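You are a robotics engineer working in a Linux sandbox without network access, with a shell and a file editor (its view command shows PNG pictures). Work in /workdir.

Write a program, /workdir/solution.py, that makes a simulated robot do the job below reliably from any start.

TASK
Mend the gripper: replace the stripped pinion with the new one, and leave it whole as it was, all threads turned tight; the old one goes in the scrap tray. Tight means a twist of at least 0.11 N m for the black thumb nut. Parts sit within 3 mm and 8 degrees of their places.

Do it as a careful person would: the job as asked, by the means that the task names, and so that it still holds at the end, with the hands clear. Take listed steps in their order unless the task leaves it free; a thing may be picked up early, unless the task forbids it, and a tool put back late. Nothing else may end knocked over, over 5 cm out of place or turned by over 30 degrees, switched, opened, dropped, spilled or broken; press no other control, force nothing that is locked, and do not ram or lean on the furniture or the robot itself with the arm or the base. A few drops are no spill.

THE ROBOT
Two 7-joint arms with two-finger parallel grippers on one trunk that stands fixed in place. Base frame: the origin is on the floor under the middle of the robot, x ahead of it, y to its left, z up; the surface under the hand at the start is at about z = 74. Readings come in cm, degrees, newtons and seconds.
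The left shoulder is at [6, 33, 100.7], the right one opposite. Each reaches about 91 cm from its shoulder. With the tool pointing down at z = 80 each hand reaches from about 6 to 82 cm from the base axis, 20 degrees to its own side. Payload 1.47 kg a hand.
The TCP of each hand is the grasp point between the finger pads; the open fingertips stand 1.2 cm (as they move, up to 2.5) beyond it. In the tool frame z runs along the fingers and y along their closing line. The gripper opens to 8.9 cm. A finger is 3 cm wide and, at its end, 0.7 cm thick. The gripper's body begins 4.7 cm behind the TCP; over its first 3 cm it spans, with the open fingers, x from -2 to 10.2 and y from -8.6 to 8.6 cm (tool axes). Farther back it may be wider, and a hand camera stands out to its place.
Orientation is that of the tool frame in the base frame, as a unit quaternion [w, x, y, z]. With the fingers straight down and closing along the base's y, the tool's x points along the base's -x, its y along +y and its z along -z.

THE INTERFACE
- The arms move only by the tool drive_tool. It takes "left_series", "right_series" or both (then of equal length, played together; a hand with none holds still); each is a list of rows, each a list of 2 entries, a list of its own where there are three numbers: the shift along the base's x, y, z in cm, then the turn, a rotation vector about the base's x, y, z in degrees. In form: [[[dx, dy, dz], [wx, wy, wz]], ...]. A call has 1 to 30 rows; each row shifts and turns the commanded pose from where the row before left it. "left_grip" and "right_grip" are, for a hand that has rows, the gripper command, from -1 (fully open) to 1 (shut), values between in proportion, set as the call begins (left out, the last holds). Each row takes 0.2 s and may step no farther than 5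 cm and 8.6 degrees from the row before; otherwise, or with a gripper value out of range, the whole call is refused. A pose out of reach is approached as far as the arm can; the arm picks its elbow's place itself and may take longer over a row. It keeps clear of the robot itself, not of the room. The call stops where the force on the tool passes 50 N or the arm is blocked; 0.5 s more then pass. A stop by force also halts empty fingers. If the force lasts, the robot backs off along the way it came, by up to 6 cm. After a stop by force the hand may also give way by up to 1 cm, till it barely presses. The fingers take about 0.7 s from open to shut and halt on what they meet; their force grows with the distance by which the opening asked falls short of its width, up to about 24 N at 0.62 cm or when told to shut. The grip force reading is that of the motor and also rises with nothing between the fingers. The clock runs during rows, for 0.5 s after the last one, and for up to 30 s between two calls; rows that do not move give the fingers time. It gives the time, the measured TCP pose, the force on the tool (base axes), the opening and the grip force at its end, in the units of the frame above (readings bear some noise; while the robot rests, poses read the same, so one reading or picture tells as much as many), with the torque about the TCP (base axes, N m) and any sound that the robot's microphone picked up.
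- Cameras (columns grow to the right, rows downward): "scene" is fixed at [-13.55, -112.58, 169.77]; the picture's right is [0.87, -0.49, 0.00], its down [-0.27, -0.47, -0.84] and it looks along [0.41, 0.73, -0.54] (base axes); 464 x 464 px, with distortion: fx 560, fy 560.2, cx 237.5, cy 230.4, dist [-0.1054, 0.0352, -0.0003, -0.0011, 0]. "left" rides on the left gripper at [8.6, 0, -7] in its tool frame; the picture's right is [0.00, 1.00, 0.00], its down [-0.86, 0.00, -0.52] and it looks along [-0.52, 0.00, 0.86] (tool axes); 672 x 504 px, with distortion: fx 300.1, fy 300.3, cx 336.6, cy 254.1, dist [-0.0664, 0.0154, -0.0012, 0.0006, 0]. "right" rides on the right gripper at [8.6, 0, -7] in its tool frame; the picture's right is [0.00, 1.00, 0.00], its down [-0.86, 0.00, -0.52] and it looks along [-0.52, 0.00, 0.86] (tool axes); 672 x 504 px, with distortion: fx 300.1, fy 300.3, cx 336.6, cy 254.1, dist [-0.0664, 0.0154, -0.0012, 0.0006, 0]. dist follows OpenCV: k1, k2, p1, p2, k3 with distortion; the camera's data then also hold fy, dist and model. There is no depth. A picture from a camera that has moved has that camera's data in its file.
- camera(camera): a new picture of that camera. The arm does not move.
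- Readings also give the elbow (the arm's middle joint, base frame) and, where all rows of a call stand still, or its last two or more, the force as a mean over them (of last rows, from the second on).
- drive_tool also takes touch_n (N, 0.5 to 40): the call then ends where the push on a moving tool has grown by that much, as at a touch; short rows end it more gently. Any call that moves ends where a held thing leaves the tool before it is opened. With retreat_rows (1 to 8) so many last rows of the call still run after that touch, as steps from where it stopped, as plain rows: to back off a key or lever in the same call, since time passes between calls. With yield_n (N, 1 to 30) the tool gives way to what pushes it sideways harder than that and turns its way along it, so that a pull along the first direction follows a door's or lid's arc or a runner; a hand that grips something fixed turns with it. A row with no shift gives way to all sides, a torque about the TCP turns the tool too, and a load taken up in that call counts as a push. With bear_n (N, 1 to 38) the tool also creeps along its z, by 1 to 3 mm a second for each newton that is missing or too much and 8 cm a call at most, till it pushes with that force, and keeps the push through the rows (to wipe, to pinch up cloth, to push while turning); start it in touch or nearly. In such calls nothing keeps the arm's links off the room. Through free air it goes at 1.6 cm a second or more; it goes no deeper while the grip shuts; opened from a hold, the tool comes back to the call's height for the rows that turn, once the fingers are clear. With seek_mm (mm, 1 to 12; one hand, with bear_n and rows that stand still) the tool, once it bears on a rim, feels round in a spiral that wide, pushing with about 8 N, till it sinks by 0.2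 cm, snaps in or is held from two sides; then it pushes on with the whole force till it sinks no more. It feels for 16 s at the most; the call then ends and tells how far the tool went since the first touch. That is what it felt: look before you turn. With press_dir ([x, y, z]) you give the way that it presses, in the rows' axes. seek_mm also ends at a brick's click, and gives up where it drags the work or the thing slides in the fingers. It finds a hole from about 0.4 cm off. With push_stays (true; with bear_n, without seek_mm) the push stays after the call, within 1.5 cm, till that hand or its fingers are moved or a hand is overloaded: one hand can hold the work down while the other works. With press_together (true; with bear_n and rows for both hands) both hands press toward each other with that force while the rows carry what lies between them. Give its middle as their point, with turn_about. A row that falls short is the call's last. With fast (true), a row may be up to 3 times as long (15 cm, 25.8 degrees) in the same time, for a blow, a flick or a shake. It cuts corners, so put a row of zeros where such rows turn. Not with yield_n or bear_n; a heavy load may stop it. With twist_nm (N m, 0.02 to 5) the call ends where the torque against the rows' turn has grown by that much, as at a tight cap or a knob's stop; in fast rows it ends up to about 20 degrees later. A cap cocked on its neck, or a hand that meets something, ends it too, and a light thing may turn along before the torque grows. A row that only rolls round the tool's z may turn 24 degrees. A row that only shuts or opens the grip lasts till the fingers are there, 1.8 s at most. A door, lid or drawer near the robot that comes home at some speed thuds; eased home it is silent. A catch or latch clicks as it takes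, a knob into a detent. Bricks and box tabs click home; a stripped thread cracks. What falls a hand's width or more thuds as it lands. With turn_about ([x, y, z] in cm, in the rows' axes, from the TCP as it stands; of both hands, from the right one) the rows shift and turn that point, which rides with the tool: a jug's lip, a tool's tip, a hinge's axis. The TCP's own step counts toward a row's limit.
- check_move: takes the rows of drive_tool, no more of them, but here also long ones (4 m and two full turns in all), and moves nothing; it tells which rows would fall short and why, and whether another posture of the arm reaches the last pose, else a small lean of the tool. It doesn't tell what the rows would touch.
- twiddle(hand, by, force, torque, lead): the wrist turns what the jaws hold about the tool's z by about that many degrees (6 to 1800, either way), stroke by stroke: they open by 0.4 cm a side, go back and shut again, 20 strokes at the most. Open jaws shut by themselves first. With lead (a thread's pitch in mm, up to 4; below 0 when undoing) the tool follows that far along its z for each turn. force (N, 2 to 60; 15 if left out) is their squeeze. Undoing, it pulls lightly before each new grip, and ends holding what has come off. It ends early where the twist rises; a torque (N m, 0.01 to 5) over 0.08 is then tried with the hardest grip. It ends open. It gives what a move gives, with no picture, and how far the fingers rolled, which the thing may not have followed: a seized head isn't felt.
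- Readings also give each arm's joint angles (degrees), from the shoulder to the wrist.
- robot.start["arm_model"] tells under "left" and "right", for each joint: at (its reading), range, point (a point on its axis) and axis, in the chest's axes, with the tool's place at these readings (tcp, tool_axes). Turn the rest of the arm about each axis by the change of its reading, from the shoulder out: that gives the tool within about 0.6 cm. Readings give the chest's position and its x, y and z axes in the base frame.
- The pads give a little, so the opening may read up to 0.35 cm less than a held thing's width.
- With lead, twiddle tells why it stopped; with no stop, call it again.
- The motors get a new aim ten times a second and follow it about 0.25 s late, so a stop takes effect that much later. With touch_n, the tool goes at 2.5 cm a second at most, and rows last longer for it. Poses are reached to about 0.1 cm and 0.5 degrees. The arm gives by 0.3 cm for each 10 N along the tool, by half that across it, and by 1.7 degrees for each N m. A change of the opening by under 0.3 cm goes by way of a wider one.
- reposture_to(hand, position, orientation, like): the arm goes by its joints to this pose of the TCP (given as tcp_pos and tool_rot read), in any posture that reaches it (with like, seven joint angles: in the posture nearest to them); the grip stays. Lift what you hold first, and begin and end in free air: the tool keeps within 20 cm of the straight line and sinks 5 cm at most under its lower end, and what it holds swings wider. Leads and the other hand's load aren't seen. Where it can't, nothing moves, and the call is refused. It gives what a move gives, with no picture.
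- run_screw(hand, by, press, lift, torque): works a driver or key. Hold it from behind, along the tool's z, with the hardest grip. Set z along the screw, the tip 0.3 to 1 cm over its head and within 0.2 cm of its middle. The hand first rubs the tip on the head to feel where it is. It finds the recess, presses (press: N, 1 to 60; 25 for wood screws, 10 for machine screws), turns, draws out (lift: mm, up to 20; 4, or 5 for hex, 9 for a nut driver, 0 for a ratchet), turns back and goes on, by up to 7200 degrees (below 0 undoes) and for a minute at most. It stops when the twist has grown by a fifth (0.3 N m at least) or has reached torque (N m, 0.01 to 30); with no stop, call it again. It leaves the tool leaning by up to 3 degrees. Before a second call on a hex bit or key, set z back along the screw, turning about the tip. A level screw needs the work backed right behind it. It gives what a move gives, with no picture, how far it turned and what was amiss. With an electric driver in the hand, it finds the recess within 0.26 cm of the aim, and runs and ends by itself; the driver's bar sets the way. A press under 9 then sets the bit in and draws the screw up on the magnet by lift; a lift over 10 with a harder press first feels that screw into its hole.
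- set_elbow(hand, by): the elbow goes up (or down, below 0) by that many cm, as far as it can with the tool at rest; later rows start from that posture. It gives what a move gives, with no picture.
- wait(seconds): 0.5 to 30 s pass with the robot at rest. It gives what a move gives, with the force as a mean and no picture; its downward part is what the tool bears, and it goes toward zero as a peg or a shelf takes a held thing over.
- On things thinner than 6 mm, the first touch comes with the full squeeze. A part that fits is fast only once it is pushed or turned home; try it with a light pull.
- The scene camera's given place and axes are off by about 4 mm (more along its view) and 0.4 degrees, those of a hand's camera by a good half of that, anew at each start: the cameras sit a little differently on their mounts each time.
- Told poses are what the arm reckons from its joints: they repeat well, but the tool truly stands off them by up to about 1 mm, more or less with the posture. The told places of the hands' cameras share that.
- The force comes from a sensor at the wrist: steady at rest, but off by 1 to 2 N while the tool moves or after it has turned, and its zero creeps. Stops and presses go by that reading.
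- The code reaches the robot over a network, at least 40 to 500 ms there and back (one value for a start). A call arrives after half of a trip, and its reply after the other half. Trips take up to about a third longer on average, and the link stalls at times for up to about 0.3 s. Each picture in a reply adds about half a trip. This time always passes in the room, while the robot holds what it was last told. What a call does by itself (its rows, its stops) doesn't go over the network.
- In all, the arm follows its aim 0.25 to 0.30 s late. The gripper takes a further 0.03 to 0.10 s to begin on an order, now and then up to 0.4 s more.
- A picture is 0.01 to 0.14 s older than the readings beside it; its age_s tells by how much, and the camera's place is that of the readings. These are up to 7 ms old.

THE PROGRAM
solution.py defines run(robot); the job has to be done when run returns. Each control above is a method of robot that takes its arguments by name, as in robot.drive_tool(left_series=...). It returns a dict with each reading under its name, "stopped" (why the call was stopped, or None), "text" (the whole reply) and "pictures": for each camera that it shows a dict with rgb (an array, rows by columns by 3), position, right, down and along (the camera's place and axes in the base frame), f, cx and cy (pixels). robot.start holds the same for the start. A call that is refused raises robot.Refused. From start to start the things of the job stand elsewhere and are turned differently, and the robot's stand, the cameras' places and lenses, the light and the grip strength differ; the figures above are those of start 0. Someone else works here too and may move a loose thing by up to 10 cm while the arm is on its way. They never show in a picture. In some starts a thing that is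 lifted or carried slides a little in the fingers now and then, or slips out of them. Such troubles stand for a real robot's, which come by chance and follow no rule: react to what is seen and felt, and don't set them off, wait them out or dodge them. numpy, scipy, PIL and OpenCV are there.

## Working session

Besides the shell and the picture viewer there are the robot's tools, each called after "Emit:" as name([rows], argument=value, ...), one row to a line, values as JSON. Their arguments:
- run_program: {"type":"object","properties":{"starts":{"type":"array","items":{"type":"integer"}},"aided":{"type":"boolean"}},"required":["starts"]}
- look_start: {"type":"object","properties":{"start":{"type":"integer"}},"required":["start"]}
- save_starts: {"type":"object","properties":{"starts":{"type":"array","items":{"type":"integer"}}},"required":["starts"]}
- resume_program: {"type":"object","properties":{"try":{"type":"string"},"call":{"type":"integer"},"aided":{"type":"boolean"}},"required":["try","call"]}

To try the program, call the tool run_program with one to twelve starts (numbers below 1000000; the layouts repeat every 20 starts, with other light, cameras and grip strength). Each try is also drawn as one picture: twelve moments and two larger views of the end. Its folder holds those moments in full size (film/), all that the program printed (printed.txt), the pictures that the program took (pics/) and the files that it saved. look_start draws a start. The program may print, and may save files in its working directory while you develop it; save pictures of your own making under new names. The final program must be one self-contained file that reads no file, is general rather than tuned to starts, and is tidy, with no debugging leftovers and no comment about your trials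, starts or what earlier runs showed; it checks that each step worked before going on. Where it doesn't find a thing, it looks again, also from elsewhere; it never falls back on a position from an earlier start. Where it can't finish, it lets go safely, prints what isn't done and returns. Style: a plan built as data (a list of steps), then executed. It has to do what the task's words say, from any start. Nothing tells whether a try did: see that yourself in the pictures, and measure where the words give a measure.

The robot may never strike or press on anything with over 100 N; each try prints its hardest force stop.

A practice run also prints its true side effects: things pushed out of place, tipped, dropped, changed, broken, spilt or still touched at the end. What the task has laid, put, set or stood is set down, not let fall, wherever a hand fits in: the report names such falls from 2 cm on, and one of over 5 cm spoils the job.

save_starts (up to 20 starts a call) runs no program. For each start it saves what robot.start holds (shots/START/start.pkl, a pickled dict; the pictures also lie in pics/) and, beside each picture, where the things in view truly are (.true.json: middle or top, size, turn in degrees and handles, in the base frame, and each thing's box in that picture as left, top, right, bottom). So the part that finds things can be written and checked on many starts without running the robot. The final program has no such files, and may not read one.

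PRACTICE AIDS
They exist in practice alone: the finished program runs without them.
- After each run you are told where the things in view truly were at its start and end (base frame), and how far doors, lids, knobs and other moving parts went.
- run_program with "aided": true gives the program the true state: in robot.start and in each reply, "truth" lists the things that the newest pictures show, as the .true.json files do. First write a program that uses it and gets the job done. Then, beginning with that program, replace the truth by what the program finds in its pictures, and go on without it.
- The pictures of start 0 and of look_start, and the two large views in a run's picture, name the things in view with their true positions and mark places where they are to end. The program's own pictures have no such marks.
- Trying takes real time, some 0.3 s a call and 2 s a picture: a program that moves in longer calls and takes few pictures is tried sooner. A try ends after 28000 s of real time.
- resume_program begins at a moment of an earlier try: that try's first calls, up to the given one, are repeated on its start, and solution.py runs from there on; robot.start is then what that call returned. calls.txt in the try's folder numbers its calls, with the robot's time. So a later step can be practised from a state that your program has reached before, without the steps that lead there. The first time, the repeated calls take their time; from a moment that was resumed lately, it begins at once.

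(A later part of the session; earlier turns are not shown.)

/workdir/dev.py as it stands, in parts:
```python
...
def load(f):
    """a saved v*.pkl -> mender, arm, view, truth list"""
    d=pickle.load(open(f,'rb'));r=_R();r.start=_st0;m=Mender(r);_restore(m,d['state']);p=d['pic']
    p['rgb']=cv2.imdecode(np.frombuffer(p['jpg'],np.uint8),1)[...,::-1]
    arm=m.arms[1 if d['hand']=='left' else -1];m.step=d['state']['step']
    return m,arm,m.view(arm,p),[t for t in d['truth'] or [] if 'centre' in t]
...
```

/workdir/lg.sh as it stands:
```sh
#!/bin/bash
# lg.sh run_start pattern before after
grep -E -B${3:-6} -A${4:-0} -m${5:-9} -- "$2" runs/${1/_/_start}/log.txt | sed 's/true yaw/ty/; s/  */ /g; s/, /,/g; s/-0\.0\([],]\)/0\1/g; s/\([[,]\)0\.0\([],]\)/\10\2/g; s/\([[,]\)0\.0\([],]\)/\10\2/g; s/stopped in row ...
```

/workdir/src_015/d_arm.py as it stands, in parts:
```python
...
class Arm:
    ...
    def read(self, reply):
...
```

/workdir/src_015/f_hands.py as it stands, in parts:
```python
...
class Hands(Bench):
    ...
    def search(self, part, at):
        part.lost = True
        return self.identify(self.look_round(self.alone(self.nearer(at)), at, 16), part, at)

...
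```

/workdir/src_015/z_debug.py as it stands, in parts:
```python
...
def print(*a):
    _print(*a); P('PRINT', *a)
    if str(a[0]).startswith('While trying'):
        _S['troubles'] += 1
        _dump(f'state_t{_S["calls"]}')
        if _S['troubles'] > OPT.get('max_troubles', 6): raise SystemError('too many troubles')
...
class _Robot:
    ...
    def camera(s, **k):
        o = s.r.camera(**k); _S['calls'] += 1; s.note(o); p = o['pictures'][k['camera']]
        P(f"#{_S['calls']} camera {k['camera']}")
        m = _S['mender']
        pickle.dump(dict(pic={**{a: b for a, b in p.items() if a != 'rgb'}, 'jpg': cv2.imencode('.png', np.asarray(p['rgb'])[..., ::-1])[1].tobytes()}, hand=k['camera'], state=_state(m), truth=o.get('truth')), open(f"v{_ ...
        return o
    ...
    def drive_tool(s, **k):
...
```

```bash
cd /workdir && cat > /tmp/a.py <<'EOF'
import re,glob
for d in sorted(glob.glob('runs/015_*')):
    L=open(d+'/log.txt').read().split('=== STEP ')
    for s in L:
        if s.startswith(('12 ','13 ')):
            tw=[];g=None
            for l in s.split('\n'):
                m=re.search(r' n(\d+) d\[([^]]*)\] (\{.*?\}).* F (\[.*?\]) Tz (\S+) g (\S+) (\S+)',l)
                if m and abs(float(m[2].split(',')[5])+4)<.05: tw.append(('|' if 'grip' in m[3] else '')+str(round(100*float(m[5]))));g=m[7]
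            print(d[9:],s[:2],g,' '.join(tw),re.findall(r'tightened to (\S+)',s))
EOF
python3 /tmp/a.py; python3 - <<'EOF'
import pickle
d=pickle.load(open('/workdir/runs/015_start3/v0620.pkl','rb'))
for t in d['truth']:
    if 'nut' in t['name']: print(t)
EOF
```

```text
start1 12 28.4 9 3 7 7 12 9 8 1 6 -2 -4 -8 8 19 17 ['0.17']
start1 13 27.7 -1 3 8 9 10 7 7 16 21 ['0.16']
start12 12 24.2 7 9 4 13 9 6 2 4 1 -5 3 7 13 18 17 ['0.15']
start12 13 24.0 -2 -2 2 3 1 3 11 12 8 16 8 16 11 14 3 5 6 6 1 -8 -3 |7 5 4 2 1 -3 11 15 9 11 7 7 2 3 5 1 -3 6 9 10 11 5 8 9 3 4 -1 -4 -3 11 7 0 4 3 2 -2 10 15 10 5 11 6 7 4 1 -7 -5 16 18 ['0.16']
start14 12 28.0 8 2 3 8 8 7 14 6 10 12 7 11 12 8 6 4 -1 -7 11 13 11 17 7 13 7 7 -7 1 1 22 12 11 8 12 9 7 5 -4 -4 3 10 14 16 12 16 8 0 5 2 -2 -6 5 22 18 ['0.18']
start14 13 28.0 3 3 3 |1 0 0 3 4 5 |-3 0 0 8 8 5 |-1 -2 -2 8 5 6 7 11 17 19 ['0.16']
start15 12 27.9 1 5 |-4 1 3 4 13 13 10 12 18 15 10 11 9 3 -1 1 13 19 16 ['0.14']
start15 13 28.0 -2 4 7 7 2 8 4 7 15 |3 8 3 -4 -8 14 11 14 3 6 9 4 6 -3 -9 -5 7 12 18 14 7 0 5 1 -2 -3 12 |13 4 9 -2 0 1 10 13 9 7 7 10 2 1 -7 15 13 0 4 14 -2 9 2 -13 -13 |7 12 10 0 -2 -2 3 7 10 12 14 7 7 4 2 -9 -1 12 7 10 9 5 4 0 2 3 |9 17 2 7 6 -1 -3 -3 12 13 10 9 9 6 3 5 0 -5 -7 17 10 5 8 3 6 0 -3 1 11 19 15 4 11 5 -3 -5 -4 7 16 9 8 9 2 4 -1 -4 -4 9 14 3 7 6 0 8 -6 1 -1 9 9 19 11 7 8 5 -8 -4 -9 8 14 17 12 5 7 9 0 -9 -7 5 6 9 3 2 2 18 18 ['0.18']
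start17 12 21.9 5 2 2 9 7 4 11 5 8 4 5 |5 5 4 4 -1 1 -11 15 7 7 8 5 -4 -1 -5 10 11 5 10 |14 10 4 4 5 1 -4 -5 8 8 10 4 2 6 -1 2 -5 8 9 6 |10 9 11 9 8 -1 -2 -4 10 6 14 10 3 5 4 0 -9 -5 10 7 14 |16 12 15 8 7 6 -4 1 1 9 7 7 10 3 5 0 2 -7 7 7 |15 15 12 9 4 6 3 -1 1 12 9 11 9 6 6 -3 0 -5 14 |5 17 17 ['0.16']
start17 13 22.0 5 |2 4 2 6 9 9 8 8 4 6 2 1 1 9 15 16 ['0.14']
start18 12 28.3 5 8 -2 8 -4 -1 |10 12 14 17 16 19 17 ['0.16']
start18 13 27.9 -1 1 -1 10 5 3 11 15 5 20 17 ['0.17']
start19 12 23.2 3 5 5 3 8 10 10 16 12 10 7 8 12 8 4 5 -5 1 6 8 12 11 10 13 10 6 -2 2 |2 20 11 13 12 6 5 2 -2 2 9 16 13 13 12 10 3 5 -2 -5 2 12 20 12 3 13 6 5 9 |-8 5 9 12 18 10 10 6 8 10 5 -3 -6 10 9 18 16 8 6 11 10 9 2 1 -3 7 13 6 14 15 9 4 |-6 0 19 17 ['0.17']
start19 13 22.9 9 8 5 10 15 15 12 12 14 14 7 9 5 |12 8 3 4 1 -1 -1 7 11 9 14 11 2 5 0 4 -5 -5 -2 12 10 8 7 5 6 |14 11 6 7 5 7 5 -3 2 12 11 16 13 9 9 2 9 2 -5 -5 9 15 20 11 -1 0 |14 13 8 13 7 11 6 1 0 1 16 13 10 12 7 9 6 0 6 -2 -7 2 10 7 10 7 |15 11 7 15 14 11 10 -3 4 -10 5 7 21 17 ['0.16']
start3 12 27.3 7 7 8 15 9 19 10 12 8 12 5 3 -2 -6 8 16 23 ['0.16']
start3 13 28.2 3 7 2 5 6 6 8 10 14 |12 7 2 5 -1 -2 6 14 21 15 14 17 10 13 4 3 3 20 15 15 13 8 7 5 2 5 1 2 |10 12 7 8 8 6 2 -1 3 7 16 13 12 15 9 3 6 2 -3 -8 15 12 19 16 7 5 9 -4 -4 -10 21 10 9 10 7 8 8 -3 2 -4 9 19 13 8 12 11 4 -2 2 12 13 12 15 13 10 4 2 |13 18 17 ['0.18']
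start5 12 24.6 4 6 4 14 |7 15 6 14 9 8 -1 8 3 3 -9 4 16 22 13 15 12 11 0 5 -3 -7 1 11 9 17 8 14 2 8 |-11 -8 8 7 14 16 5 14 0 11 2 5 -2 -12 10 14 9 15 12 7 11 0 -1 -5 15 21 10 19 12 |7 5 -11 3 7 14 20 9 6 3 7 6 -1 -8 -6 12 10 13 12 1 2 4 20 18 ['0.17']
start5 13 25.2 7 4 10 7 8 13 15 12 20 17 ['0.18']
start6 12 27.0 2 3 0 11 3 9 16 |7 4 8 11 5 8 5 0 -1 14 16 15 19 12 16 16 ['0.15']
start6 13 27.0 -3 1 9 3 3 7 0 1 -3 1 7 10 19 13 18 19 ['0.19']
start8 12 27.9 -2 1 0 2 5 10 18 18 ['0.18']
start8 13 28.0 -3 3 7 7 7 5 2 0 0 10 8 6 15 13 21 19 ['0.19']
{'name': 'black thumb nut', 'centre': [50.3, -1.5, 80.8], 'size': [1.6, 1.6, 1.2], 'yaw': -114.0, 'tilt': 0, 'foot_top_z': [80.2, 81.4]}
{'name': 'black thumb nut', 'centre': [45.9, 8.2, 80.8], 'size': [1.6, 1.6, 1.2], 'yaw': -117.0, 'tilt': 0, 'foot_top_z': [80.2, 81.4]}
```

```bash
cd /workdir && ./lg.sh 015_17 "STEP 12" 0 75 1 | tail -32 | cut -c1-180; sed -n '395,400p' runs/015_start17/calls.txt | cut -c1-200
```

```text
#392 835.2 l n7 d[0,0,-0.1,0,0,-95.1] {twist_nm: 0.07,grip: 1.0} -> [40.95,-2.44,83.4] [179.9,-0.1,-0.3] F [-3.8,3.4,3.4] Tz -0.02 g 1.52 21.8 j7 67.8 
#393 838.0 l n7 d[0,0,0.08,0,0,95.2] {grip: 0.46} -> [41.09,-2.41,83.43] [-84.5,0,-0.3] F [0.3,0.3,-0.3] Tz 0.01 g 2.35 0.0 j7 153.4 
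#394 841.1 l n7 d[0,0,-0.1,0,0,-95.2] {twist_nm: 0.07,grip: 1.0} -> [40.97,-2.47,83.33] [-180.0,-0.2,-0.3] F [-3.1,2.4,0.6] Tz 0.0 g 1.56 21.7 j7 67.3 
#395 843.5 l n7 d[0,0,0.08,0,0,95.7] {grip: 0.46} -> [41.09,-2.42,83.41] [-84.1,-0.2,-0.2] F [-0.3,0.1,0.1] Tz 0.0 g 2.35 0.0 j7 154.1 
#396 846.0 l n7 d[0,0,-0.1,0,0,-95.7] {twist_nm: 0.07,grip: 1.0} -> [40.95,-2.45,83.35] [179.8,-0.3,-0.3] F [-3.6,3.0,3.9] Tz 0.0 g 1.52 21.6 j7 67.5 
#397 848.8 l n7 d[0,0,0.08,0,0,95.5] {grip: 0.46} -> [41.02,-2.39,83.31] [-84.2,0,-0.2] F [0,0.2,0.2] Tz 0.0 g 2.35 0.1 j7 154.1 
#398 851.2 l n7 d[0,0,-0.1,0,0,-95.5] {twist_nm: 0.07,grip: 1.0} -> [40.96,-2.45,83.34] [-179.7,-0.3,-0.2] F [-3.5,3.5,3.4] Tz 0.01 g 1.52 21.7 j7 67.4 
#399 854.1 l n7 d[0,0,0.08,0,0,95.6] {grip: 0.46} -> [40.99,-2.46,83.33] [-84.1,-0.3,0] F [0.3,-0.1,-0.1] Tz -0.01 g 2.44 0.0 j7 153.5 
#400 857.0 l n7 d[0,0,-0.1,0,0,-95.6] {twist_nm: 0.07,grip: 1.0} -> [40.92,-2.43,83.3] [179.9,-0.1,-0.2] F [-4.1,1.5,2.7] Tz -0.01 g 1.43 21.9 j7 67.0 
#401 859.8 l n7 d[0,0,0.08,0,0,96.0] {grip: 0.46} -> [41.03,-2.47,83.31] [-83.8,-0.2,-0.2] F [0,0.1,-0.1] Tz 0.0 g 2.35 0.2 j7 153.7 
#402 862.2 l n7 d[0,0,-0.1,0,0,-96.0] {twist_nm: 0.07,grip: 1.0} -> [40.91,-2.43,83.29] [-180.0,-0.2,-0.3] F [-4.0,2.2,3.5] Tz 0.0 g 1.43 21.8 j7 67.0 
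#403 865.2 l n7 d[0,0,0.08,0,0,96.0] {grip: 0.46} -> [41.01,-2.5,83.29] [-83.8,-0.2,-0.3] F [0.4,0.1,0.2] Tz 0.0 g 2.35 0.0 j7 153.8 
#404 867.6 l n7 d[0,0,-0.1,0,0,-96.0] {twist_nm: 0.07,grip: 1.0} -> [40.94,-2.47,83.27] [-180.0,-0.2,-0.3] F [-4.4,1.9,3.8] Tz 0.0 g 1.43 23.1 j7 67.0 
#405 870.4 l n7 d[0,0,0.08,0,0,96.0] {grip: 0.46} -> [40.98,-2.52,83.23] [-83.9,-0.2,0.1] F [-0.1,0,-0.1] Tz 0.01 g 2.35 0.0 j7 154.2 
#406 872.9 l n7 d[0,0,-0.1,0,0,-96.0] {twist_nm: 0.07,grip: 1.0} -> [40.91,-2.42,83.22] [179.9,-0.1,-0.1] F [-3.2,1.4,1.2] Tz 0.0 g 1.43 21.9 j7 66.8 
#407 875.4 l n7 d[0,0,0.08,0,0,96.2] {grip: 0.46} -> [41.03,-2.43,83.21] [-83.7,-0.3,0.1] F [-0.1,-0.2,-0.1] Tz -0.01 g 2.35 0.1 j7 154.4 
#408 878.3 l n7 d[0,0,-0.1,0,0,-96.2] {twist_nm: 0.07,grip: 1.0} -> [40.93,-2.45,83.21] [179.8,-0.1,-0.3] F [-3.9,1.8,3.7] Tz -0.03 g 1.43 22.1 j7 66.9 
#409 881.1 l n7 d[0,0,0.08,0,0,96.1] {grip: 0.46} -> [40.99,-2.46,83.22] [-83.7,-0.2,0.1] F [0,-0.2,0.1] Tz -0.01 g 2.35 0.0 j7 153.8 
#410 884.0 l n7 d[0,0,-0.1,0,0,-96.1] {twist_nm: 0.07,grip: 1.0} -> [40.91,-2.41,83.2] [179.9,-0.3,-0.2] F [-3.1,2.7,3.1] Tz -0.01 g 1.43 21.8 j7 66.7 
#411 886.9 l n7 d[0,0,0.08,0,0,96.3] {grip: 0.46} -> [41.03,-2.49,83.2] [-83.5,-0.2,-0.3] F [0.3,0.2,0.1] Tz -0.01 g 2.35 0.1 j7 153.7 
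#412 889.4 l n7 d[0,0,-0.1,0,0,-96.3] {twist_nm: 0.07,grip: 1.0} -> [40.96,-2.45,83.21] [179.8,-0.3,-0.2] F [-4.4,2.3,3.1] Tz 0.0 g 1.43 21.7 j7 66.5 
#413 892.3 l n7 d[0,0,0.08,0,0,96.5] {grip: 0.46} -> [41.04,-2.41,83.15] [-83.4,-0.2,-0.3] F [0.1,-0.1,0.1] Tz 0.0 g 2.35 0.0 j7 153.7 
#414 894.7 l n7 d[0,0,-0.1,0,0,-96.5] {twist_nm: 0.07,grip: 1.0} -> [40.9,-2.43,83.12] [179.7,-0.2,-0.2] F [-3.1,1.3,0.3] Tz -0.01 g 1.43 22.2 j7 66.4 
#415 897.1 l n7 d[0,0,0.08,0,0,96.6] {grip: 0.46} -> [41.07,-2.44,83.13] [-83.4,-0.3,-0.2] F [-0.2,0.3,0.4] Tz 0.0 g 2.35 0.0 j7 153.6 
#416 899.5 l n7 d[0,0,-0.1,0,0,-96.6] {twist_nm: 0.07,grip: 1.0} -> [40.94,-2.43,83.13] [179.8,-0.3,-0.3] F [-3.2,2.0,0.9] Tz -0.02 g 1.43 21.7 j7 66.4 
#417 902.0 l n7 d[0,0,0.08,0,0,96.6] {grip: 0.46} -> [41.06,-2.42,83.18] [-83.2,-0.2,-0.2] F [0.3,0.2,0.1] Tz 0.0 g 2.35 0.0 j7 154.1 
#418 905.0 l n7 d[0,0,-0.1,0,0,-96.6] {twist_nm: 0.07,grip: 1.0} -> [40.95,-2.44,83.15] [179.9,-0.1,-0.5] F [-3.5,3.0,3.2] Tz 0.01 g 1.43 21.2 j7 66.5 
#419 907.9 l n7 d[0,0,0.08,0,0,96.5] {grip: 0.46} -> [41.02,-2.48,83.18] [-83.2,-0.2,0] F [-0.3,-0.2,0.2] Tz 0.0 g 2.35 0.0 j7 154.3 
#420 910.7 l n7 d[0,0,-0.1,0,0,-96.5] {twist_nm: 0.07,grip: 1.0} -> [40.92,-2.43,83.16] [179.7,-0.5,0] F [-3.6,3.5,3.5] Tz 0.01 g 1.43 21.8 j7 65.9 
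#421 913.4 l n7 d[0,0,0.08,0,0,97.1] {grip: 0.46} -> [41.02,-2.44,83.11] [-82.8,-0.2,-0.2] F [-0.1,0.2,0.1] Tz 0.0 g 2.35 0.1 j7 154.2 
#422 915.8 l n7 d[0,0,-0.1,0,0,-97.1] {twist_nm: 0.07,grip: 1.0} -> [40.9,-2.43,83.06] [-179.9,-0.2,-0.3] F [-3.3,2.5,1.5] Tz -0.02 g 1.43 21.8 j7 66.6 
#423 918.6 l n7 d[0,0,0.08,0,0,96.4] {grip: 0.46} -> [41.07,-2.42,83.08] [-83.2,-0.1,-0.1] F [-0.2,0.2,-0.1] Tz -0.02 g 2.35 0.1 j7 153.8 
395 843.5 s drive_tool
396 846.0 s drive_tool
397 848.8 s drive_tool
398 851.2 s drive_tool
399 854.1 s drive_tool
400 857.0 s drive_tool
```

```bash
cd /workdir && ./lg.sh 015_17 "^#424 " 0 14 1 | cut -c1-200; cat > solution.py <<'EOF'
import numpy as np
def run(robot):
    Z=[[0,0,0],[0,0,0]]
    def nut(o):
        t=[t for t in o.get('truth') or [] if 'nut' in t['name'] and 'centre' in t and t['centre'][2]>79]
        return (t[0]['yaw'],t[0]['centre'][2]) if t else None
    def go(a,rest=3,**k):
        o=robot.drive_tool(left_series=[[[0,0,0],[0,0,a]]]+[Z]*rest,**k)
        return o,f"{round(100*o['left_torque'][2])}/{o['left_finger_gap']}/{nut(o) and round(nut(o)[0])}"
    o=robot.camera(camera='left');print(nut(o))
    o,s=go(0);print(o['text'][:900])
    out=[]
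    for i in range(40):
        o,s=go(-2);out.append(s)
        if i%10==9: out.append('('+' '.join(go(0)[1] for _ in range(3))+')')
    print(' '.join(out))
    print('open',go(0,left_grip=.46)[1]);robot.drive_tool(left_series=[[[0,0,0],[0,0,20]]]*5);print('shut',go(0,left_grip=1)[1])
    print(' '.join(go(-2)[1] for i in range(40)))
    print('open',go(0,left_grip=.46)[1]);print('shut',go(0,left_grip=1)[1])
    print('undo',' '.join(go(2)[1] for i in range(45)))
EOF
```

```text
#424 921.2 l n7 d[0,0,-0.1,0,0,-96.4] {twist_nm: 0.07,grip: 1.0} -> [40.92,-2.44,83.09] [180.0,-0.3,0] F [-3.5,2.6,2.9] Tz 0.0 g 1.43 21.8 j7 66.0 
#425 924.1 l n7 d[0,0,0.08,0,0,97.0] {grip: 0.46} -> [41.07,-2.42,83.06] [-82.8,-0.1,-0.2] F [0.1,-0.2,0.1] Tz 0.0 g 2.35 0.2 j7 154.2 
#426 928.0 l n13 d[0,0,-0.1,0,0,-97.0] {twist_nm: 0.07,grip: 1.0} -> [40.94,-2.46,83.05] [-180.0,-0.2,-0.3] F [-3.6,2.9,3.5] Tz 0.0 g 1.43 21.7 j7 65.9 
#427 930.9 l n7 d[0,0,0.08,0,0,97.1] {grip: 0.46} -> [41.02,-2.41,83.02] [-82.6,-0.3,0.1] F [-0.2,0.1,0] Tz 0.0 g 2.35 0.0 j7 154.1 
#428 934.5 l n13 d[0,0,-0.1,0,0,-97.1] {twist_nm: 0.07,grip: 1.0} -> [40.89,-2.44,83.0] [179.7,0,0] F [-3.4,1.9,3.1] Tz -0.02 g 1.43 22.4 j7 65.8 
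#429 937.3 l n7 d[0,0,0.08,0,0,97.2] {grip: 0.46} -> [41.01,-2.39,83.05] [-82.5,0.2,-0.2] F [0.2,0.1,0] Tz -0.01 g 2.35 0.1 j7 154.7 
#430 940.9 l n13 d[0,0,-0.1,0,0,-97.2] {twist_nm: 0.07,grip: 1.0} -> [40.94,-2.44,83.04] [179.8,-0.2,-0.2] F [-3.3,1.9,3.6] Tz 0.01 g 1.43 21.7 j7 65.6 
#431 943.7 l n7 d[0,0,0.08,0,0,97.4] {grip: 0.46} -> [40.99,-2.43,82.99] [-82.5,-0.2,-0.3] F [0.4,0,0.1] Tz 0.0 g 2.35 0.0 j7 154.0 
#432 947.3 l n13 d[0,0,-0.1,0,0,-97.4] {twist_nm: 0.07,grip: 1.0} -> [40.94,-2.45,82.95] [179.7,-0.2,-0.3] F [-3.7,2.7,2.8] Tz -0.01 g 1.43 21.7 j7 65.4 
#433 950.2 l n7 d[0,0,0.09,0,0,97.6] {grip: 0.46} -> [41.06,-2.42,83.0] [-82.0,-0.2,-0.1] F [-0.2,0.2,-0.3] Tz 0.0 g 2.35 0.1 j7 154.9 
#434 953.9 l n13 d[0,0,-0.1,0,0,-97.6] {twist_nm: 0.07,grip: 1.0} -> [40.92,-2.42,82.97] [179.8,-0.1,-0.1] F [-3.5,1.5,3.2] Tz -0.01 g 1.43 21.8 j7 64.9 
#435 957.1 l n7 d[0,0,0.1,0,0,98.1] {grip: 0.46} -> [41.02,-2.41,83.0] [-81.9,-0.1,-0.1] F [0,0,-0.3] Tz 0.01 g 2.35 0.1 j7 154.7 
#436 960.1 l n13 d[0,0,-0.1,0,0,-98.1] {twist_nm: 0.07,grip: 1.0} -> [40.94,-2.47,82.98] [-132.5,-0.3,-0.1] F [-0.7,0.5,0.4] Tz -0.06 g 1.43 21.8 j7 107.8 row 9: the torque grew by the amoun
#437 962.0 l n5 d[0,0,0,-0.02,-0.01,-4.0] -> [40.94,-2.47,82.98] [-136.3,-0.2,-0.1] F [-0.4,0.3,-0.1] Tz 0.05 g 1.43 21.8 j7 104.4 
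#438 963.8 l n5 d[0,0,0,-0.02,-0.01,-4.0] -> [40.95,-2.47,82.98] [-140.2,-0.2,-0.1] F [-0.4,1.6,1.3] Tz 0.02 g 1.43 22.4 j7 100.8 
```

Emit:
resume_program(try="015_start17", call=436, aided=true)

```text
start 17: the program ran to its end; ended at 1193 s after 144 calls; force stops 0; side effects: wj grip body is still touched; wj grip nut1 is still touched; picture: runs/016_start17/film.png
truly, at the start (base frame, cm): new pinion middle [32.0, -7.1, 76.0], turned 117.0 degrees; grey gear cover middle [43.0, -7.0, 80.6], turned -90.0 degrees; white toothed rack middle [41.2, -8.3, 80.2], turned -90.0 degrees; white toothed rack middle [44.9, -5.7, 80.2], turned 90.0 degrees; orange gripper finger middle [42.3, -10.4, 83.7], turned -90.0 degrees; black thumb nut middle [45.3, -11.8, 80.8], turned -90.0 degrees; orange gripper finger middle [43.7, -3.6, 83.7], turned 90.0 degrees; black thumb nut middle [40.7, -2.2, 80.8], turned -90.0 degrees; stripped pinion middle [43.0, -7.1, 80.2], turned -90.0 degrees; scrap tray top [41.5, -29.5, 75.2], turned -90.0 degrees; teal gripper body middle [43.0, -7.0, 77.8], turned -90.0 degrees; scrap tray middle [41.5, -29.5, 75.9], turned -90.0 degrees; grey work mat middle [39.5, -7.0, 74.9], turned -90.0 degrees; gripper leaflet middle [74.1, -16.1, 87.3], turned -97.0 degrees
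truly, at the end (base frame, cm): new pinion middle [43.2, -7.3, 80.2], turned 138.0 degrees; grey gear cover middle [43.2, -7.3, 80.6], turned 89.0 degrees; white toothed rack middle [41.3, -8.4, 80.2], turned -92.0 degrees; white toothed rack middle [45.1, -6.1, 80.2], turned 89.0 degrees; orange gripper finger middle [31.3, -15.4, 78.2], turned -89.0 degrees; black thumb nut middle [32.1, -22.4, 75.4], turned -69.0 degrees; orange gripper finger middle [33.2, 1.9, 78.2], turned 90.0 degrees; black thumb nut middle [40.9, -2.4, 80.8], turned -84.0 degrees; stripped pinion middle [41.3, -29.3, 76.4], turned -116.0 degrees; scrap tray top [41.6, -29.5, 75.2], turned -90.0 degrees; teal gripper body middle [43.1, -7.3, 77.8], turned -91.0 degrees; grey work mat middle [39.6, -7.0, 74.9], turned -90.0 degrees; scrap tray middle [41.6, -29.5, 75.9], turned -90.0 degrees; gripper leaflet middle [74.1, -16.1, 87.3], turned -97.0 degrees
0.8)
clock: 962.2
left_tcp_pos: [40.95, -2.44, 82.97]
left_tool_rot: [0.0, 0.915, 0.404, -0.002]
left_force: [0.0, 0.5, -0.2]
left_mean force: [-0.19, 0.62, 0.29]
left_torque: [-0.05, -0.06, 0.01]
left_finger_gap: 1.43
left_grip_force: 22.0
left_joint angles: [3.1, 22.1, 44.3, 120.1, -21.2, 45.7, 108.0]
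left_elbow: [20.29, 28.5, 126.39]
right_tcp_pos: [43.06, -10.99, 80.33]
right_tool_rot: [0.201, -0.671, 0.685, 0.198]
right_force: [-0.3, -0.5, 1.1]
right_mean force: [0.42, -0.17, 0.53]
right_torque: [-0.1, 0.18, 0.0]
right_finger_gap: 7.0
right_grip_force: 22.4
right_joint angles: [4.6, 7.8, 17.5, 142.7, 62.1, 31.7, 58.1]
right_elbow: [14.81, -30.69, 129.11]
left joints allow a turn about the tool's z of: [310.0, -80.0]
chest position: [0.0, 0.01, 100.71]
chest axes: [[1.0, 0.0, 0.0], [0.0, 1.0, 0.0], [0.0, 0.0, 1.0]]
0/1.43/-67 0/1.43/-68 3/1.43/-70 5/1.43/-72 4/1.43/-74 4/1.43/-76 3/1.43/-78 3/1.43/-79 7/1.43/-80 6/1.43/-82 (0/1.43/-82 3/1.43/-82 3/1.43/-82) 10/1.43/-84 7/1.43/-85 11/1.47/-87 7/1.47/-88 7/1.47/-90 13/1.47/-90 15/1.47/-91 5/1.52/-91 4/1.52/-91 10/1.52/-91 (3/1.52/-91 1/1.52/-91 -1/1.52/-91) 7/1.52/-92 -1/1.52/-92 -2/1.56/-92 8/1.56/-92 -1/1.56/-92 3/1.56/-92 1/1.56/-92 1/1.52/-92 -5/1.52/-92 -8/1.52/-92 (-13/1.52/-92 0/1.52/-92 -4/1.52/-92) -3/1.52/-92 -10/1.47/-92 -3/1.47/-91 -5/1.47/-91 2/1.43/-91 -2/1.43/-91 4/1.43/-92 9/1.47/-92 8/1.47/-92 12/1.47/-93 (8/1.47/-93 7/1.47/-93 3/1.47/-93)
open -1/2.4/-93
shut -8/1.43/-93
-2/1.43/-93 2/1.43/-93 7/1.43/-93 9/1.47/-94 4/1.47/-94 12/1.47/-94 4/1.52/-94 7/1.52/-95 7/1.52/-95 0/1.52/-95 3/1.52/-95 7/1.56/-95 6/1.56/-95 0/1.56/-95 5/1.56/-95 0/1.56/-95 -4/1.52/-95 2/1.52/-95 -6/1.52/-95 0/1.52/-95 -5/1.47/-95 -7/1.47/-95 -11/1.47/-95 -5/1.43/-95 -3/1.43/-95 8/1.43/-95 11/1.43/-95 13/1.47/-96 11/1.47/-96 8/1.47/-96 2/1.52/-96 4/1.52/-97 5/1.52/-97 1/1.52/-97 4/1.56/-97 1/1.56/-97 6/1.56/-97 -1/1.56/-97 -1/1.56/-97 -2/1.52/-97
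open -2/2.35/-97
shut -4/1.52/-97
undo -2/1.56/-97 -3/1.56/-97 -6/1.56/-97 1/1.56/-96 2/1.56/-96 -1/1.52/-96 -2/1.52/-96 -1/1.52/-96 -1/1.52/-96 -2/1.47/-96 6/1.47/-96 5/1.47/-96 -1/1.43/-96 -3/1.43/-96 -9/1.43/-96 -8/1.43/-96 -9/1.47/-95 -15/1.47/-95 -15/1.47/-94 -10/1.52/-94 -13/1.52/-94 -9/1.52/-93 -8/1.52/-93 -7/1.52/-93 -5/1.56/-93 -8/1.56/-93 -7/1.56/-92 -5/1.56/-92 -1/1.56/-92 -7/1.56/-92 -5/1.52/-92 -3/1.52/-92 -3/1.52/-92 -2/1.52/-92 2/1.47/-92 2/1.47/-92 7/1.47/-92 0/1.43/-92 -4/1.43/-92 -7/1.43/-92 -11/1.43/-91 -7/1.47/-90 -10/1.47/-88 -14/1.47/-86 -12/1.47/-84
```

```bash
cd /workdir
cat > /tmp/h.py <<'EOF'
import numpy as np
def run(robot):
    Z=[[0,0,0],[0,0,0]]
    def nut(o):
        t=[t for t in o.get('truth') or [] if 'nut' in t['name'] and 'centre' in t and t['centre'][2]>79]
        b=[t for t in o.get('truth') or [] if 'body' in t['name'] and 'centre' in t]
        return round(t[0]['yaw']-(b[0]['yaw']+91 if b else 0)) if t else None
    def st(o): return f"{round(100*o['left_torque'][2])}/{o['left_finger_gap']}/{nut(o)}"+('!' if o['stopped'] else '')+(''.join(l for l in o['text'].split('\n') if l.startswith('heard')))
    def go(a,n=1,rest=0,**k):
        return st(robot.drive_tool(left_series=[[[0,0,0],[0,0,a]]]*n+[Z]*rest,**k))
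    def back(a):
        go(0,left_grip=.46);go(a/5,5);return go(0,left_grip=1)
    robot.camera(camera='left')
EOF
cat /tmp/h.py > solution.py; cat >> solution.py <<'EOF'
    print(back(45))
    for pace in (3,9,9,22.5,22.5,22.5,9,3,3):
        print(pace,go(-pace,round(90/pace)),back(90))
    for tq in (.15,.2,.3):
        o=robot.twiddle(hand='left',by=90,force=60,torque=tq,lead=0.8);print(tq,st(o),o['clock'],[l for l in o['text'].split('\n') if not l.startswith(('left','right','chest','clock'))])
EOF
```

```text
(no output)
```

Emit:
resume_program(try="015_start17", call=436, aided=true)

```text
start 17: the program ran to its end; ended at 1099 s after 43 calls; force stops 0; side effects: wj grip body is still touched; picture: runs/017_start17/film.png
truly, at the start (base frame, cm): new pinion middle [32.0, -7.1, 76.0], turned 117.0 degrees; grey gear cover middle [43.0, -7.0, 80.6], turned -90.0 degrees; white toothed rack middle [41.2, -8.3, 80.2], turned -90.0 degrees; white toothed rack middle [44.9, -5.7, 80.2], turned 90.0 degrees; orange gripper finger middle [42.3, -10.4, 83.7], turned -90.0 degrees; black thumb nut middle [45.3, -11.8, 80.8], turned -90.0 degrees; orange gripper finger middle [43.7, -3.6, 83.7], turned 90.0 degrees; black thumb nut middle [40.7, -2.2, 80.8], turned -90.0 degrees; stripped pinion middle [43.0, -7.1, 80.2], turned -90.0 degrees; scrap tray top [41.5, -29.5, 75.2], turned -90.0 degrees; teal gripper body middle [43.0, -7.0, 77.8], turned -90.0 degrees; scrap tray middle [41.5, -29.5, 75.9], turned -90.0 degrees; grey work mat middle [39.5, -7.0, 74.9], turned -90.0 degrees; gripper leaflet middle [74.1, -16.1, 87.3], turned -97.0 degrees
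truly, at the end (base frame, cm): new pinion middle [43.2, -7.2, 80.2], turned 137.0 degrees; grey gear cover middle [43.2, -7.2, 80.6], turned 88.0 degrees; white toothed rack middle [41.3, -8.3, 80.2], turned -93.0 degrees; white toothed rack middle [45.2, -6.0, 80.2], turned 89.0 degrees; orange gripper finger middle [31.3, -15.4, 78.2], turned -89.0 degrees; black thumb nut middle [32.1, -22.4, 75.4], turned -69.0 degrees; orange gripper finger middle [33.2, 1.9, 78.2], turned 90.0 degrees; black thumb nut middle [41.0, -2.3, 80.8], turned -96.0 degrees; stripped pinion middle [41.3, -29.3, 76.4], turned -116.0 degrees; scrap tray top [41.6, -29.5, 75.2], turned -90.0 degrees; teal gripper body middle [43.2, -7.2, 77.9], turned -92.0 degrees; grey work mat middle [39.6, -7.0, 74.9], turned -90.0 degrees; scrap tray middle [41.6, -29.5, 75.9], turned -90.0 degrees; gripper leaflet middle [74.1, -16.1, 87.3], turned -97.0 degrees
-1/1.43/-65
3 7/1.56/-92 0/1.56/-91
9 3/1.52/-92 8/1.56/-92
9 2/1.52/-93 1/1.52/-92
22.5 4/1.52/-93 5/1.52/-93
22.5 6/1.52/-93 0/1.52/-93
22.5 8/1.52/-94 -2/1.52/-94
9 11/1.52/-94 -4/1.52/-94
3 9/1.52/-95 -1/1.52/-95
3 8/1.52/-96 0/1.52/-96
0.15 -2/2.44/-96 1046.2 ['fingers rolled: 90.0', 'strokes: 2']
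0.2 4/8.89/-96! 1085.9 ['fingers rolled: 68.0', 'strokes: 3', 'stopped: the twist at the wrist rose to the torque asked for']
0.3 1/2.44/-95! 1099.0 ['fingers rolled: 1.0', 'strokes: 2', 'stopped: the twist at the wrist rose to the torque asked for']
```

```bash
cd /workdir && cat /tmp/h.py > solution.py; cat >> solution.py <<'EOF'
    def stats(tag,n=12):
        O=[robot.drive_tool(left_series=[Z]) for _ in range(n)]
        T=np.array([o['left_torque']+o['left_force'] for o in O]);print(tag,T.mean(0).round(2),T.std(0).round(3),st(O[-1]),O[-1]['left_grip_force'])
    stats('flat')
    go(0,left_grip=1-2*1.1/8.9);stats('soft grip')
    go(0,left_grip=1-2*0.75/8.9);stats('just full grip')
    go(0,left_grip=1)
    o=robot.drive_tool(left_series=[Z]);T=[]
    for k in range(6):
        T=[];S=[]
        for i in range(15):
            g=o['left_finger_gap'];a=-2 if g<1.45 else 0 if g<1.5 else 2
            o=robot.drive_tool(left_series=[[[0,0,0],[0,0,a]]]);T.append(o['left_torque'][2]);S.append(a)
        print(o['clock'],np.mean(T).round(3),np.std(T).round(3),S,st(o))
    robot.drive_tool(right_series=[Z],right_grip=-1);stats('no holder')
EOF
```

```text
(no output)
```

Emit:
resume_program(try="015_start17", call=436, aided=true)

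```text
start 17: the program ran to its end; ended at 1108 s after 144 calls; force stops 0; side effects: wj grip nut1 is still touched; picture: runs/018_start17/film.png
truly, at the start (base frame, cm): new pinion middle [32.0, -7.1, 76.0], turned 117.0 degrees; grey gear cover middle [43.0, -7.0, 80.6], turned -90.0 degrees; white toothed rack middle [41.2, -8.3, 80.2], turned -90.0 degrees; white toothed rack middle [44.9, -5.7, 80.2], turned 90.0 degrees; orange gripper finger middle [42.3, -10.4, 83.7], turned -90.0 degrees; black thumb nut middle [45.3, -11.8, 80.8], turned -90.0 degrees; orange gripper finger middle [43.7, -3.6, 83.7], turned 90.0 degrees; black thumb nut middle [40.7, -2.2, 80.8], turned -90.0 degrees; stripped pinion middle [43.0, -7.1, 80.2], turned -90.0 degrees; scrap tray top [41.5, -29.5, 75.2], turned -90.0 degrees; teal gripper body middle [43.0, -7.0, 77.8], turned -90.0 degrees; scrap tray middle [41.5, -29.5, 75.9], turned -90.0 degrees; grey work mat middle [39.5, -7.0, 74.9], turned -90.0 degrees; gripper leaflet middle [74.1, -16.1, 87.3], turned -97.0 degrees
truly, at the end (base frame, cm): new pinion middle [43.2, -7.3, 80.2], turned 137.0 degrees; grey gear cover middle [43.2, -7.3, 80.6], turned 88.0 degrees; white toothed rack middle [41.3, -8.4, 80.2], turned -93.0 degrees; white toothed rack middle [45.2, -6.1, 80.2], turned 89.0 degrees; orange gripper finger middle [31.3, -15.4, 78.2], turned -89.0 degrees; black thumb nut middle [32.1, -22.4, 75.4], turned -69.0 degrees; orange gripper finger middle [33.2, 1.9, 78.2], turned 90.0 degrees; black thumb nut middle [41.0, -2.4, 80.8], turned -96.0 degrees; stripped pinion middle [41.3, -29.3, 76.4], turned -116.0 degrees; scrap tray top [41.6, -29.5, 75.2], turned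 -90.0 degrees; teal gripper body middle [43.2, -7.3, 77.8], turned -91.0 degrees; grey work mat middle [39.5, -7.0, 74.9], turned -90.0 degrees; scrap tray middle [41.6, -29.5, 75.9], turned -90.0 degrees; gripper leaflet middle [74.1, -16.1, 87.3], turned -97.0 degrees
flat [-0.11 -0.04  0.01 -0.04  0.58  0.15] [0.035 0.031 0.016 0.095 0.211 0.222] 2/1.43/-65 21.9
soft grip [-0.11 -0.03 -0.02 -0.12  0.69  0.2 ] [0.014 0.029 0.019 0.172 0.171 0.168] -1/1.43/-65 9.4
just full grip [-0.08 -0.02  0.01 -0.16  0.54  0.27] [0.019 0.04  0.023 0.25  0.301 0.401] 2/1.43/-65 22.1
1017.6 0.084 0.032 [-2, -2, -2, -2, -2, -2, -2, -2, -2, -2, -2, -2, -2, 0, 0] 11/1.47/-87
1032.8 0.054 0.026 [0, 0, 0, 0, 0, -2, 0, 0, 0, 0, 0, 0, 0, 0, 0] 5/1.47/-89
1048.3 0.07 0.03 [0, -2, 0, 0, 0, 0, 0, 0, 0, 0, 0, 0, 0, 0, -2] 10/1.47/-91
1063.8 0.071 0.025 [0, 0, 0, 0, 0, 0, 0, 0, 0, 0, 0, 0, 0, 0, 0] 7/1.47/-93
1078.9 0.062 0.033 [0, 0, 0, 0, -2, 0, 0, 0, 0, 0, 0, 0, 0, 0, 0] 10/1.47/-94
1094.3 0.076 0.035 [0, 0, 0, 0, 0, 0, 0, 0, 0, 0, 0, -2, 0, 0, 0] 6/1.47/-96
no holder [-0.12 -0.11  0.04 -0.62  0.78 -0.03] [0.021 0.026 0.02  0.101 0.107 0.116] 6/1.47/-96 22.2
```

```bash
cd /workdir && cat /tmp/h.py > solution.py; cat >> solution.py <<'EOF'
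    for X in (.04,.06,.08,.10,.12,.14,.16,.18,.2,.22,.25,.05,.07,.09,.11,.13,.15,.17,.19):
        for _ in range(5):
            o=robot.drive_tool(left_series=[Z]);d=-55-nut(o)
            if abs(d)<2: break
            go(d/4,4)
        o=robot.drive_tool(left_series=[[[0,0,0],[0,0,-1.7]]]*30,twist_nm=X)
        q=o['left_tool_rot']
        print(X,st(o),o['left_joint angles'][6],(o['stopped'] or '')[:22])
        if abs(o['left_joint angles'][6]-85)>40: go(0,left_grip=.46);go(np.sign(85-o['left_joint angles'][6])*15,3);go(0,left_grip=1)
EOF
```

```text
(no output)
```

Emit:
resume_program(try="015_start17", call=436, aided=true)

```text
start 17: the program ran to its end; ended at 1175 s after 97 calls; force stops 0; side effects: wj grip body is still touched; wj grip nut1 is still touched; picture: runs/019_start17/film.png
truly, at the start (base frame, cm): new pinion middle [32.0, -7.1, 76.0], turned 117.0 degrees; grey gear cover middle [43.0, -7.0, 80.6], turned -90.0 degrees; white toothed rack middle [41.2, -8.3, 80.2], turned -90.0 degrees; white toothed rack middle [44.9, -5.7, 80.2], turned 90.0 degrees; orange gripper finger middle [42.3, -10.4, 83.7], turned -90.0 degrees; black thumb nut middle [45.3, -11.8, 80.8], turned -90.0 degrees; orange gripper finger middle [43.7, -3.6, 83.7], turned 90.0 degrees; black thumb nut middle [40.7, -2.2, 80.8], turned -90.0 degrees; stripped pinion middle [43.0, -7.1, 80.2], turned -90.0 degrees; scrap tray top [41.5, -29.5, 75.2], turned -90.0 degrees; teal gripper body middle [43.0, -7.0, 77.8], turned -90.0 degrees; scrap tray middle [41.5, -29.5, 75.9], turned -90.0 degrees; grey work mat middle [39.5, -7.0, 74.9], turned -90.0 degrees; gripper leaflet middle [74.1, -16.1, 87.3], turned -97.0 degrees
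truly, at the end (base frame, cm): new pinion middle [43.3, -7.3, 80.2], turned 136.0 degrees; grey gear cover middle [43.3, -7.3, 80.6], turned 87.0 degrees; white toothed rack middle [41.4, -8.4, 80.2], turned -94.0 degrees; white toothed rack middle [45.3, -6.1, 80.2], turned 87.0 degrees; orange gripper finger middle [31.3, -15.4, 78.2], turned -89.0 degrees; black thumb nut middle [32.1, -22.4, 75.4], turned -69.0 degrees; orange gripper finger middle [33.2, 1.9, 78.2], turned 90.0 degrees; black thumb nut middle [41.2, -2.4, 80.8], turned -90.0 degrees; stripped pinion middle [41.3, -29.3, 76.4], turned -116.0 degrees; scrap tray top [41.6, -29.5, 75.2], turned -90.0 degrees; teal gripper body middle [43.3, -7.3, 77.8], turned -93.0 degrees; grey work mat middle [39.6, -7.0, 74.9], turned -90.0 degrees; scrap tray middle [41.6, -29.5, 75.9], turned -90.0 degrees; gripper leaflet middle [74.1, -16.1, 87.3], turned -97.0 degrees
0.04 0/1.43/-63! 109.5 stopped in row 7 (left
0.06 -5/1.43/-64! 108.3 stopped in row 6 (left
0.08 -3/1.43/-70! 102.7 stopped in row 10 (lef
0.1 -5/1.43/-74! 98.3 stopped in row 13 (lef
0.12 -1/1.43/-81! 90.4 stopped in row 18 (lef
0.14 4/1.47/-85! 83.3 stopped in row 22 (lef
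0.16 -1/1.43/-81! 88.4 stopped in row 18 (lef
0.18 2/1.43/-85! 83.7 stopped in row 21 (lef
0.2 15/1.52/-90 68.0 
0.22 10/1.52/-89 68.0 
0.25 8/1.52/-89 67.9 
0.05 -4/1.43/-62! 107.3 stopped in row 6 (left
0.07 0/1.43/-64! 105.0 stopped in row 6 (left
0.09 -2/1.43/-69! 100.2 stopped in row 9 (left
0.11 2/1.43/-75! 93.5 stopped in row 13 (lef
0.13 -4/1.43/-79! 88.9 stopped in row 15 (lef
0.15 0/1.43/-81! 85.6 stopped in row 19 (lef
0.17 2/1.47/-87! 77.2 stopped in row 23 (lef
0.19 1/1.47/-88! 76.1 stopped in row 24 (lef
```

```bash
cd /workdir && grep -l crack runs/*/log.txt
cat /tmp/h.py > solution.py; cat >> solution.py <<'EOF'
    back(45)
    for X,p in [(.16,6)]*5+[(.16,3.5)]*4+[(.15,6)]*4+[(.16,22)]*4+[(.18,6)]*3:
        go(0,left_grip=.46);j=robot.drive_tool(left_series=[Z])['left_joint angles'][6];go((150-j-np.random.uniform(0,15))/6,6)
        o=robot.drive_tool(left_series=[Z,Z]+[[[0,0,0],[0,0,-p]]]*int(95/p),twist_nm=X,left_grip=1)
        print(X,p,st(o),o['left_joint angles'][6],(o['stopped'] or '')[10:18])
EOF
```

```text
(no output)
```

Emit:
resume_program(try="015_start17", call=436, aided=true)

```text
start 17: the program ran to its end; ended at 1111 s after 84 calls; force stops 0; side effects: wj grip body is still touched; wj grip nut1 is still touched; picture: runs/020_start17/film.png
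truly, at the start (base frame, cm): new pinion middle [32.0, -7.1, 76.0], turned 117.0 degrees; grey gear cover middle [43.0, -7.0, 80.6], turned -90.0 degrees; white toothed rack middle [41.2, -8.3, 80.2], turned -90.0 degrees; white toothed rack middle [44.9, -5.7, 80.2], turned 90.0 degrees; orange gripper finger middle [42.3, -10.4, 83.7], turned -90.0 degrees; black thumb nut middle [45.3, -11.8, 80.8], turned -90.0 degrees; orange gripper finger middle [43.7, -3.6, 83.7], turned 90.0 degrees; black thumb nut middle [40.7, -2.2, 80.8], turned -90.0 degrees; stripped pinion middle [43.0, -7.1, 80.2], turned -90.0 degrees; scrap tray top [41.5, -29.5, 75.2], turned -90.0 degrees; teal gripper body middle [43.0, -7.0, 77.8], turned -90.0 degrees; scrap tray middle [41.5, -29.5, 75.9], turned -90.0 degrees; grey work mat middle [39.5, -7.0, 74.9], turned -90.0 degrees; gripper leaflet middle [74.1, -16.1, 87.3], turned -97.0 degrees
truly, at the end (base frame, cm): new pinion middle [43.3, -7.3, 80.2], turned 133.0 degrees; grey gear cover middle [43.3, -7.3, 80.6], turned 84.0 degrees; white toothed rack middle [41.3, -8.3, 80.2], turned -98.0 degrees; white toothed rack middle [45.4, -6.2, 80.2], turned 84.0 degrees; orange gripper finger middle [31.3, -15.4, 78.2], turned -89.0 degrees; black thumb nut middle [32.1, -22.4, 75.4], turned -69.0 degrees; orange gripper finger middle [33.2, 1.9, 78.2], turned 90.0 degrees; black thumb nut middle [41.5, -2.3, 80.8], turned -99.0 degrees; stripped pinion middle [41.3, -29.3, 76.4], turned -116.0 degrees; scrap tray top [41.6, -29.4, 75.2], turned -90.0 degrees; teal gripper body middle [43.3, -7.3, 77.8], turned -96.0 degrees; grey work mat middle [39.6, -6.9, 74.9], turned -90.0 degrees; scrap tray middle [41.6, -29.4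, 75.9], turned -90.0 degrees; gripper leaflet middle [74.1, -16.1, 87.3], turned -97.0 degrees
0.16 6 -3/1.43/-85! 128.5  row 6 (
0.16 6 -10/1.43/-87! 126.4  row 7 (
0.16 6 4/1.43/-90! 122.9  row 8 (
0.16 6 -3/1.43/-91! 120.0  row 8 (
0.16 6 0/1.43/-92! 118.2  row 8 (
0.16 3.5 -2/1.43/-91! 117.7  row 9 (
0.16 3.5 -2/1.43/-92! 116.8  row 13 
0.16 3.5 -2/1.43/-92! 115.7  row 11 
0.16 3.5 -3/1.43/-92! 115.2  row 10 
0.15 6 6/1.43/-93! 114.6  row 10 
0.15 6 -5/1.43/-92! 113.5  row 9 (
0.15 6 -4/1.43/-93! 111.6  row 10 
0.15 6 0/1.43/-93! 111.6  row 9 (
0.16 22 2/1.47/-93! 104.4  row 5 (
0.16 22 -2/1.52/-93! 100.0  row 5 (
0.16 22 2/1.52/-93! 98.9  row 6 (
0.16 22 1/1.52/-94! 100.8  row 5 (
0.18 6 -3/1.43/-93! 105.8  row 11 
0.18 6 1/1.47/-94! 104.5  row 11 
0.18 6 4/1.47/-94! 102.9  row 10
```

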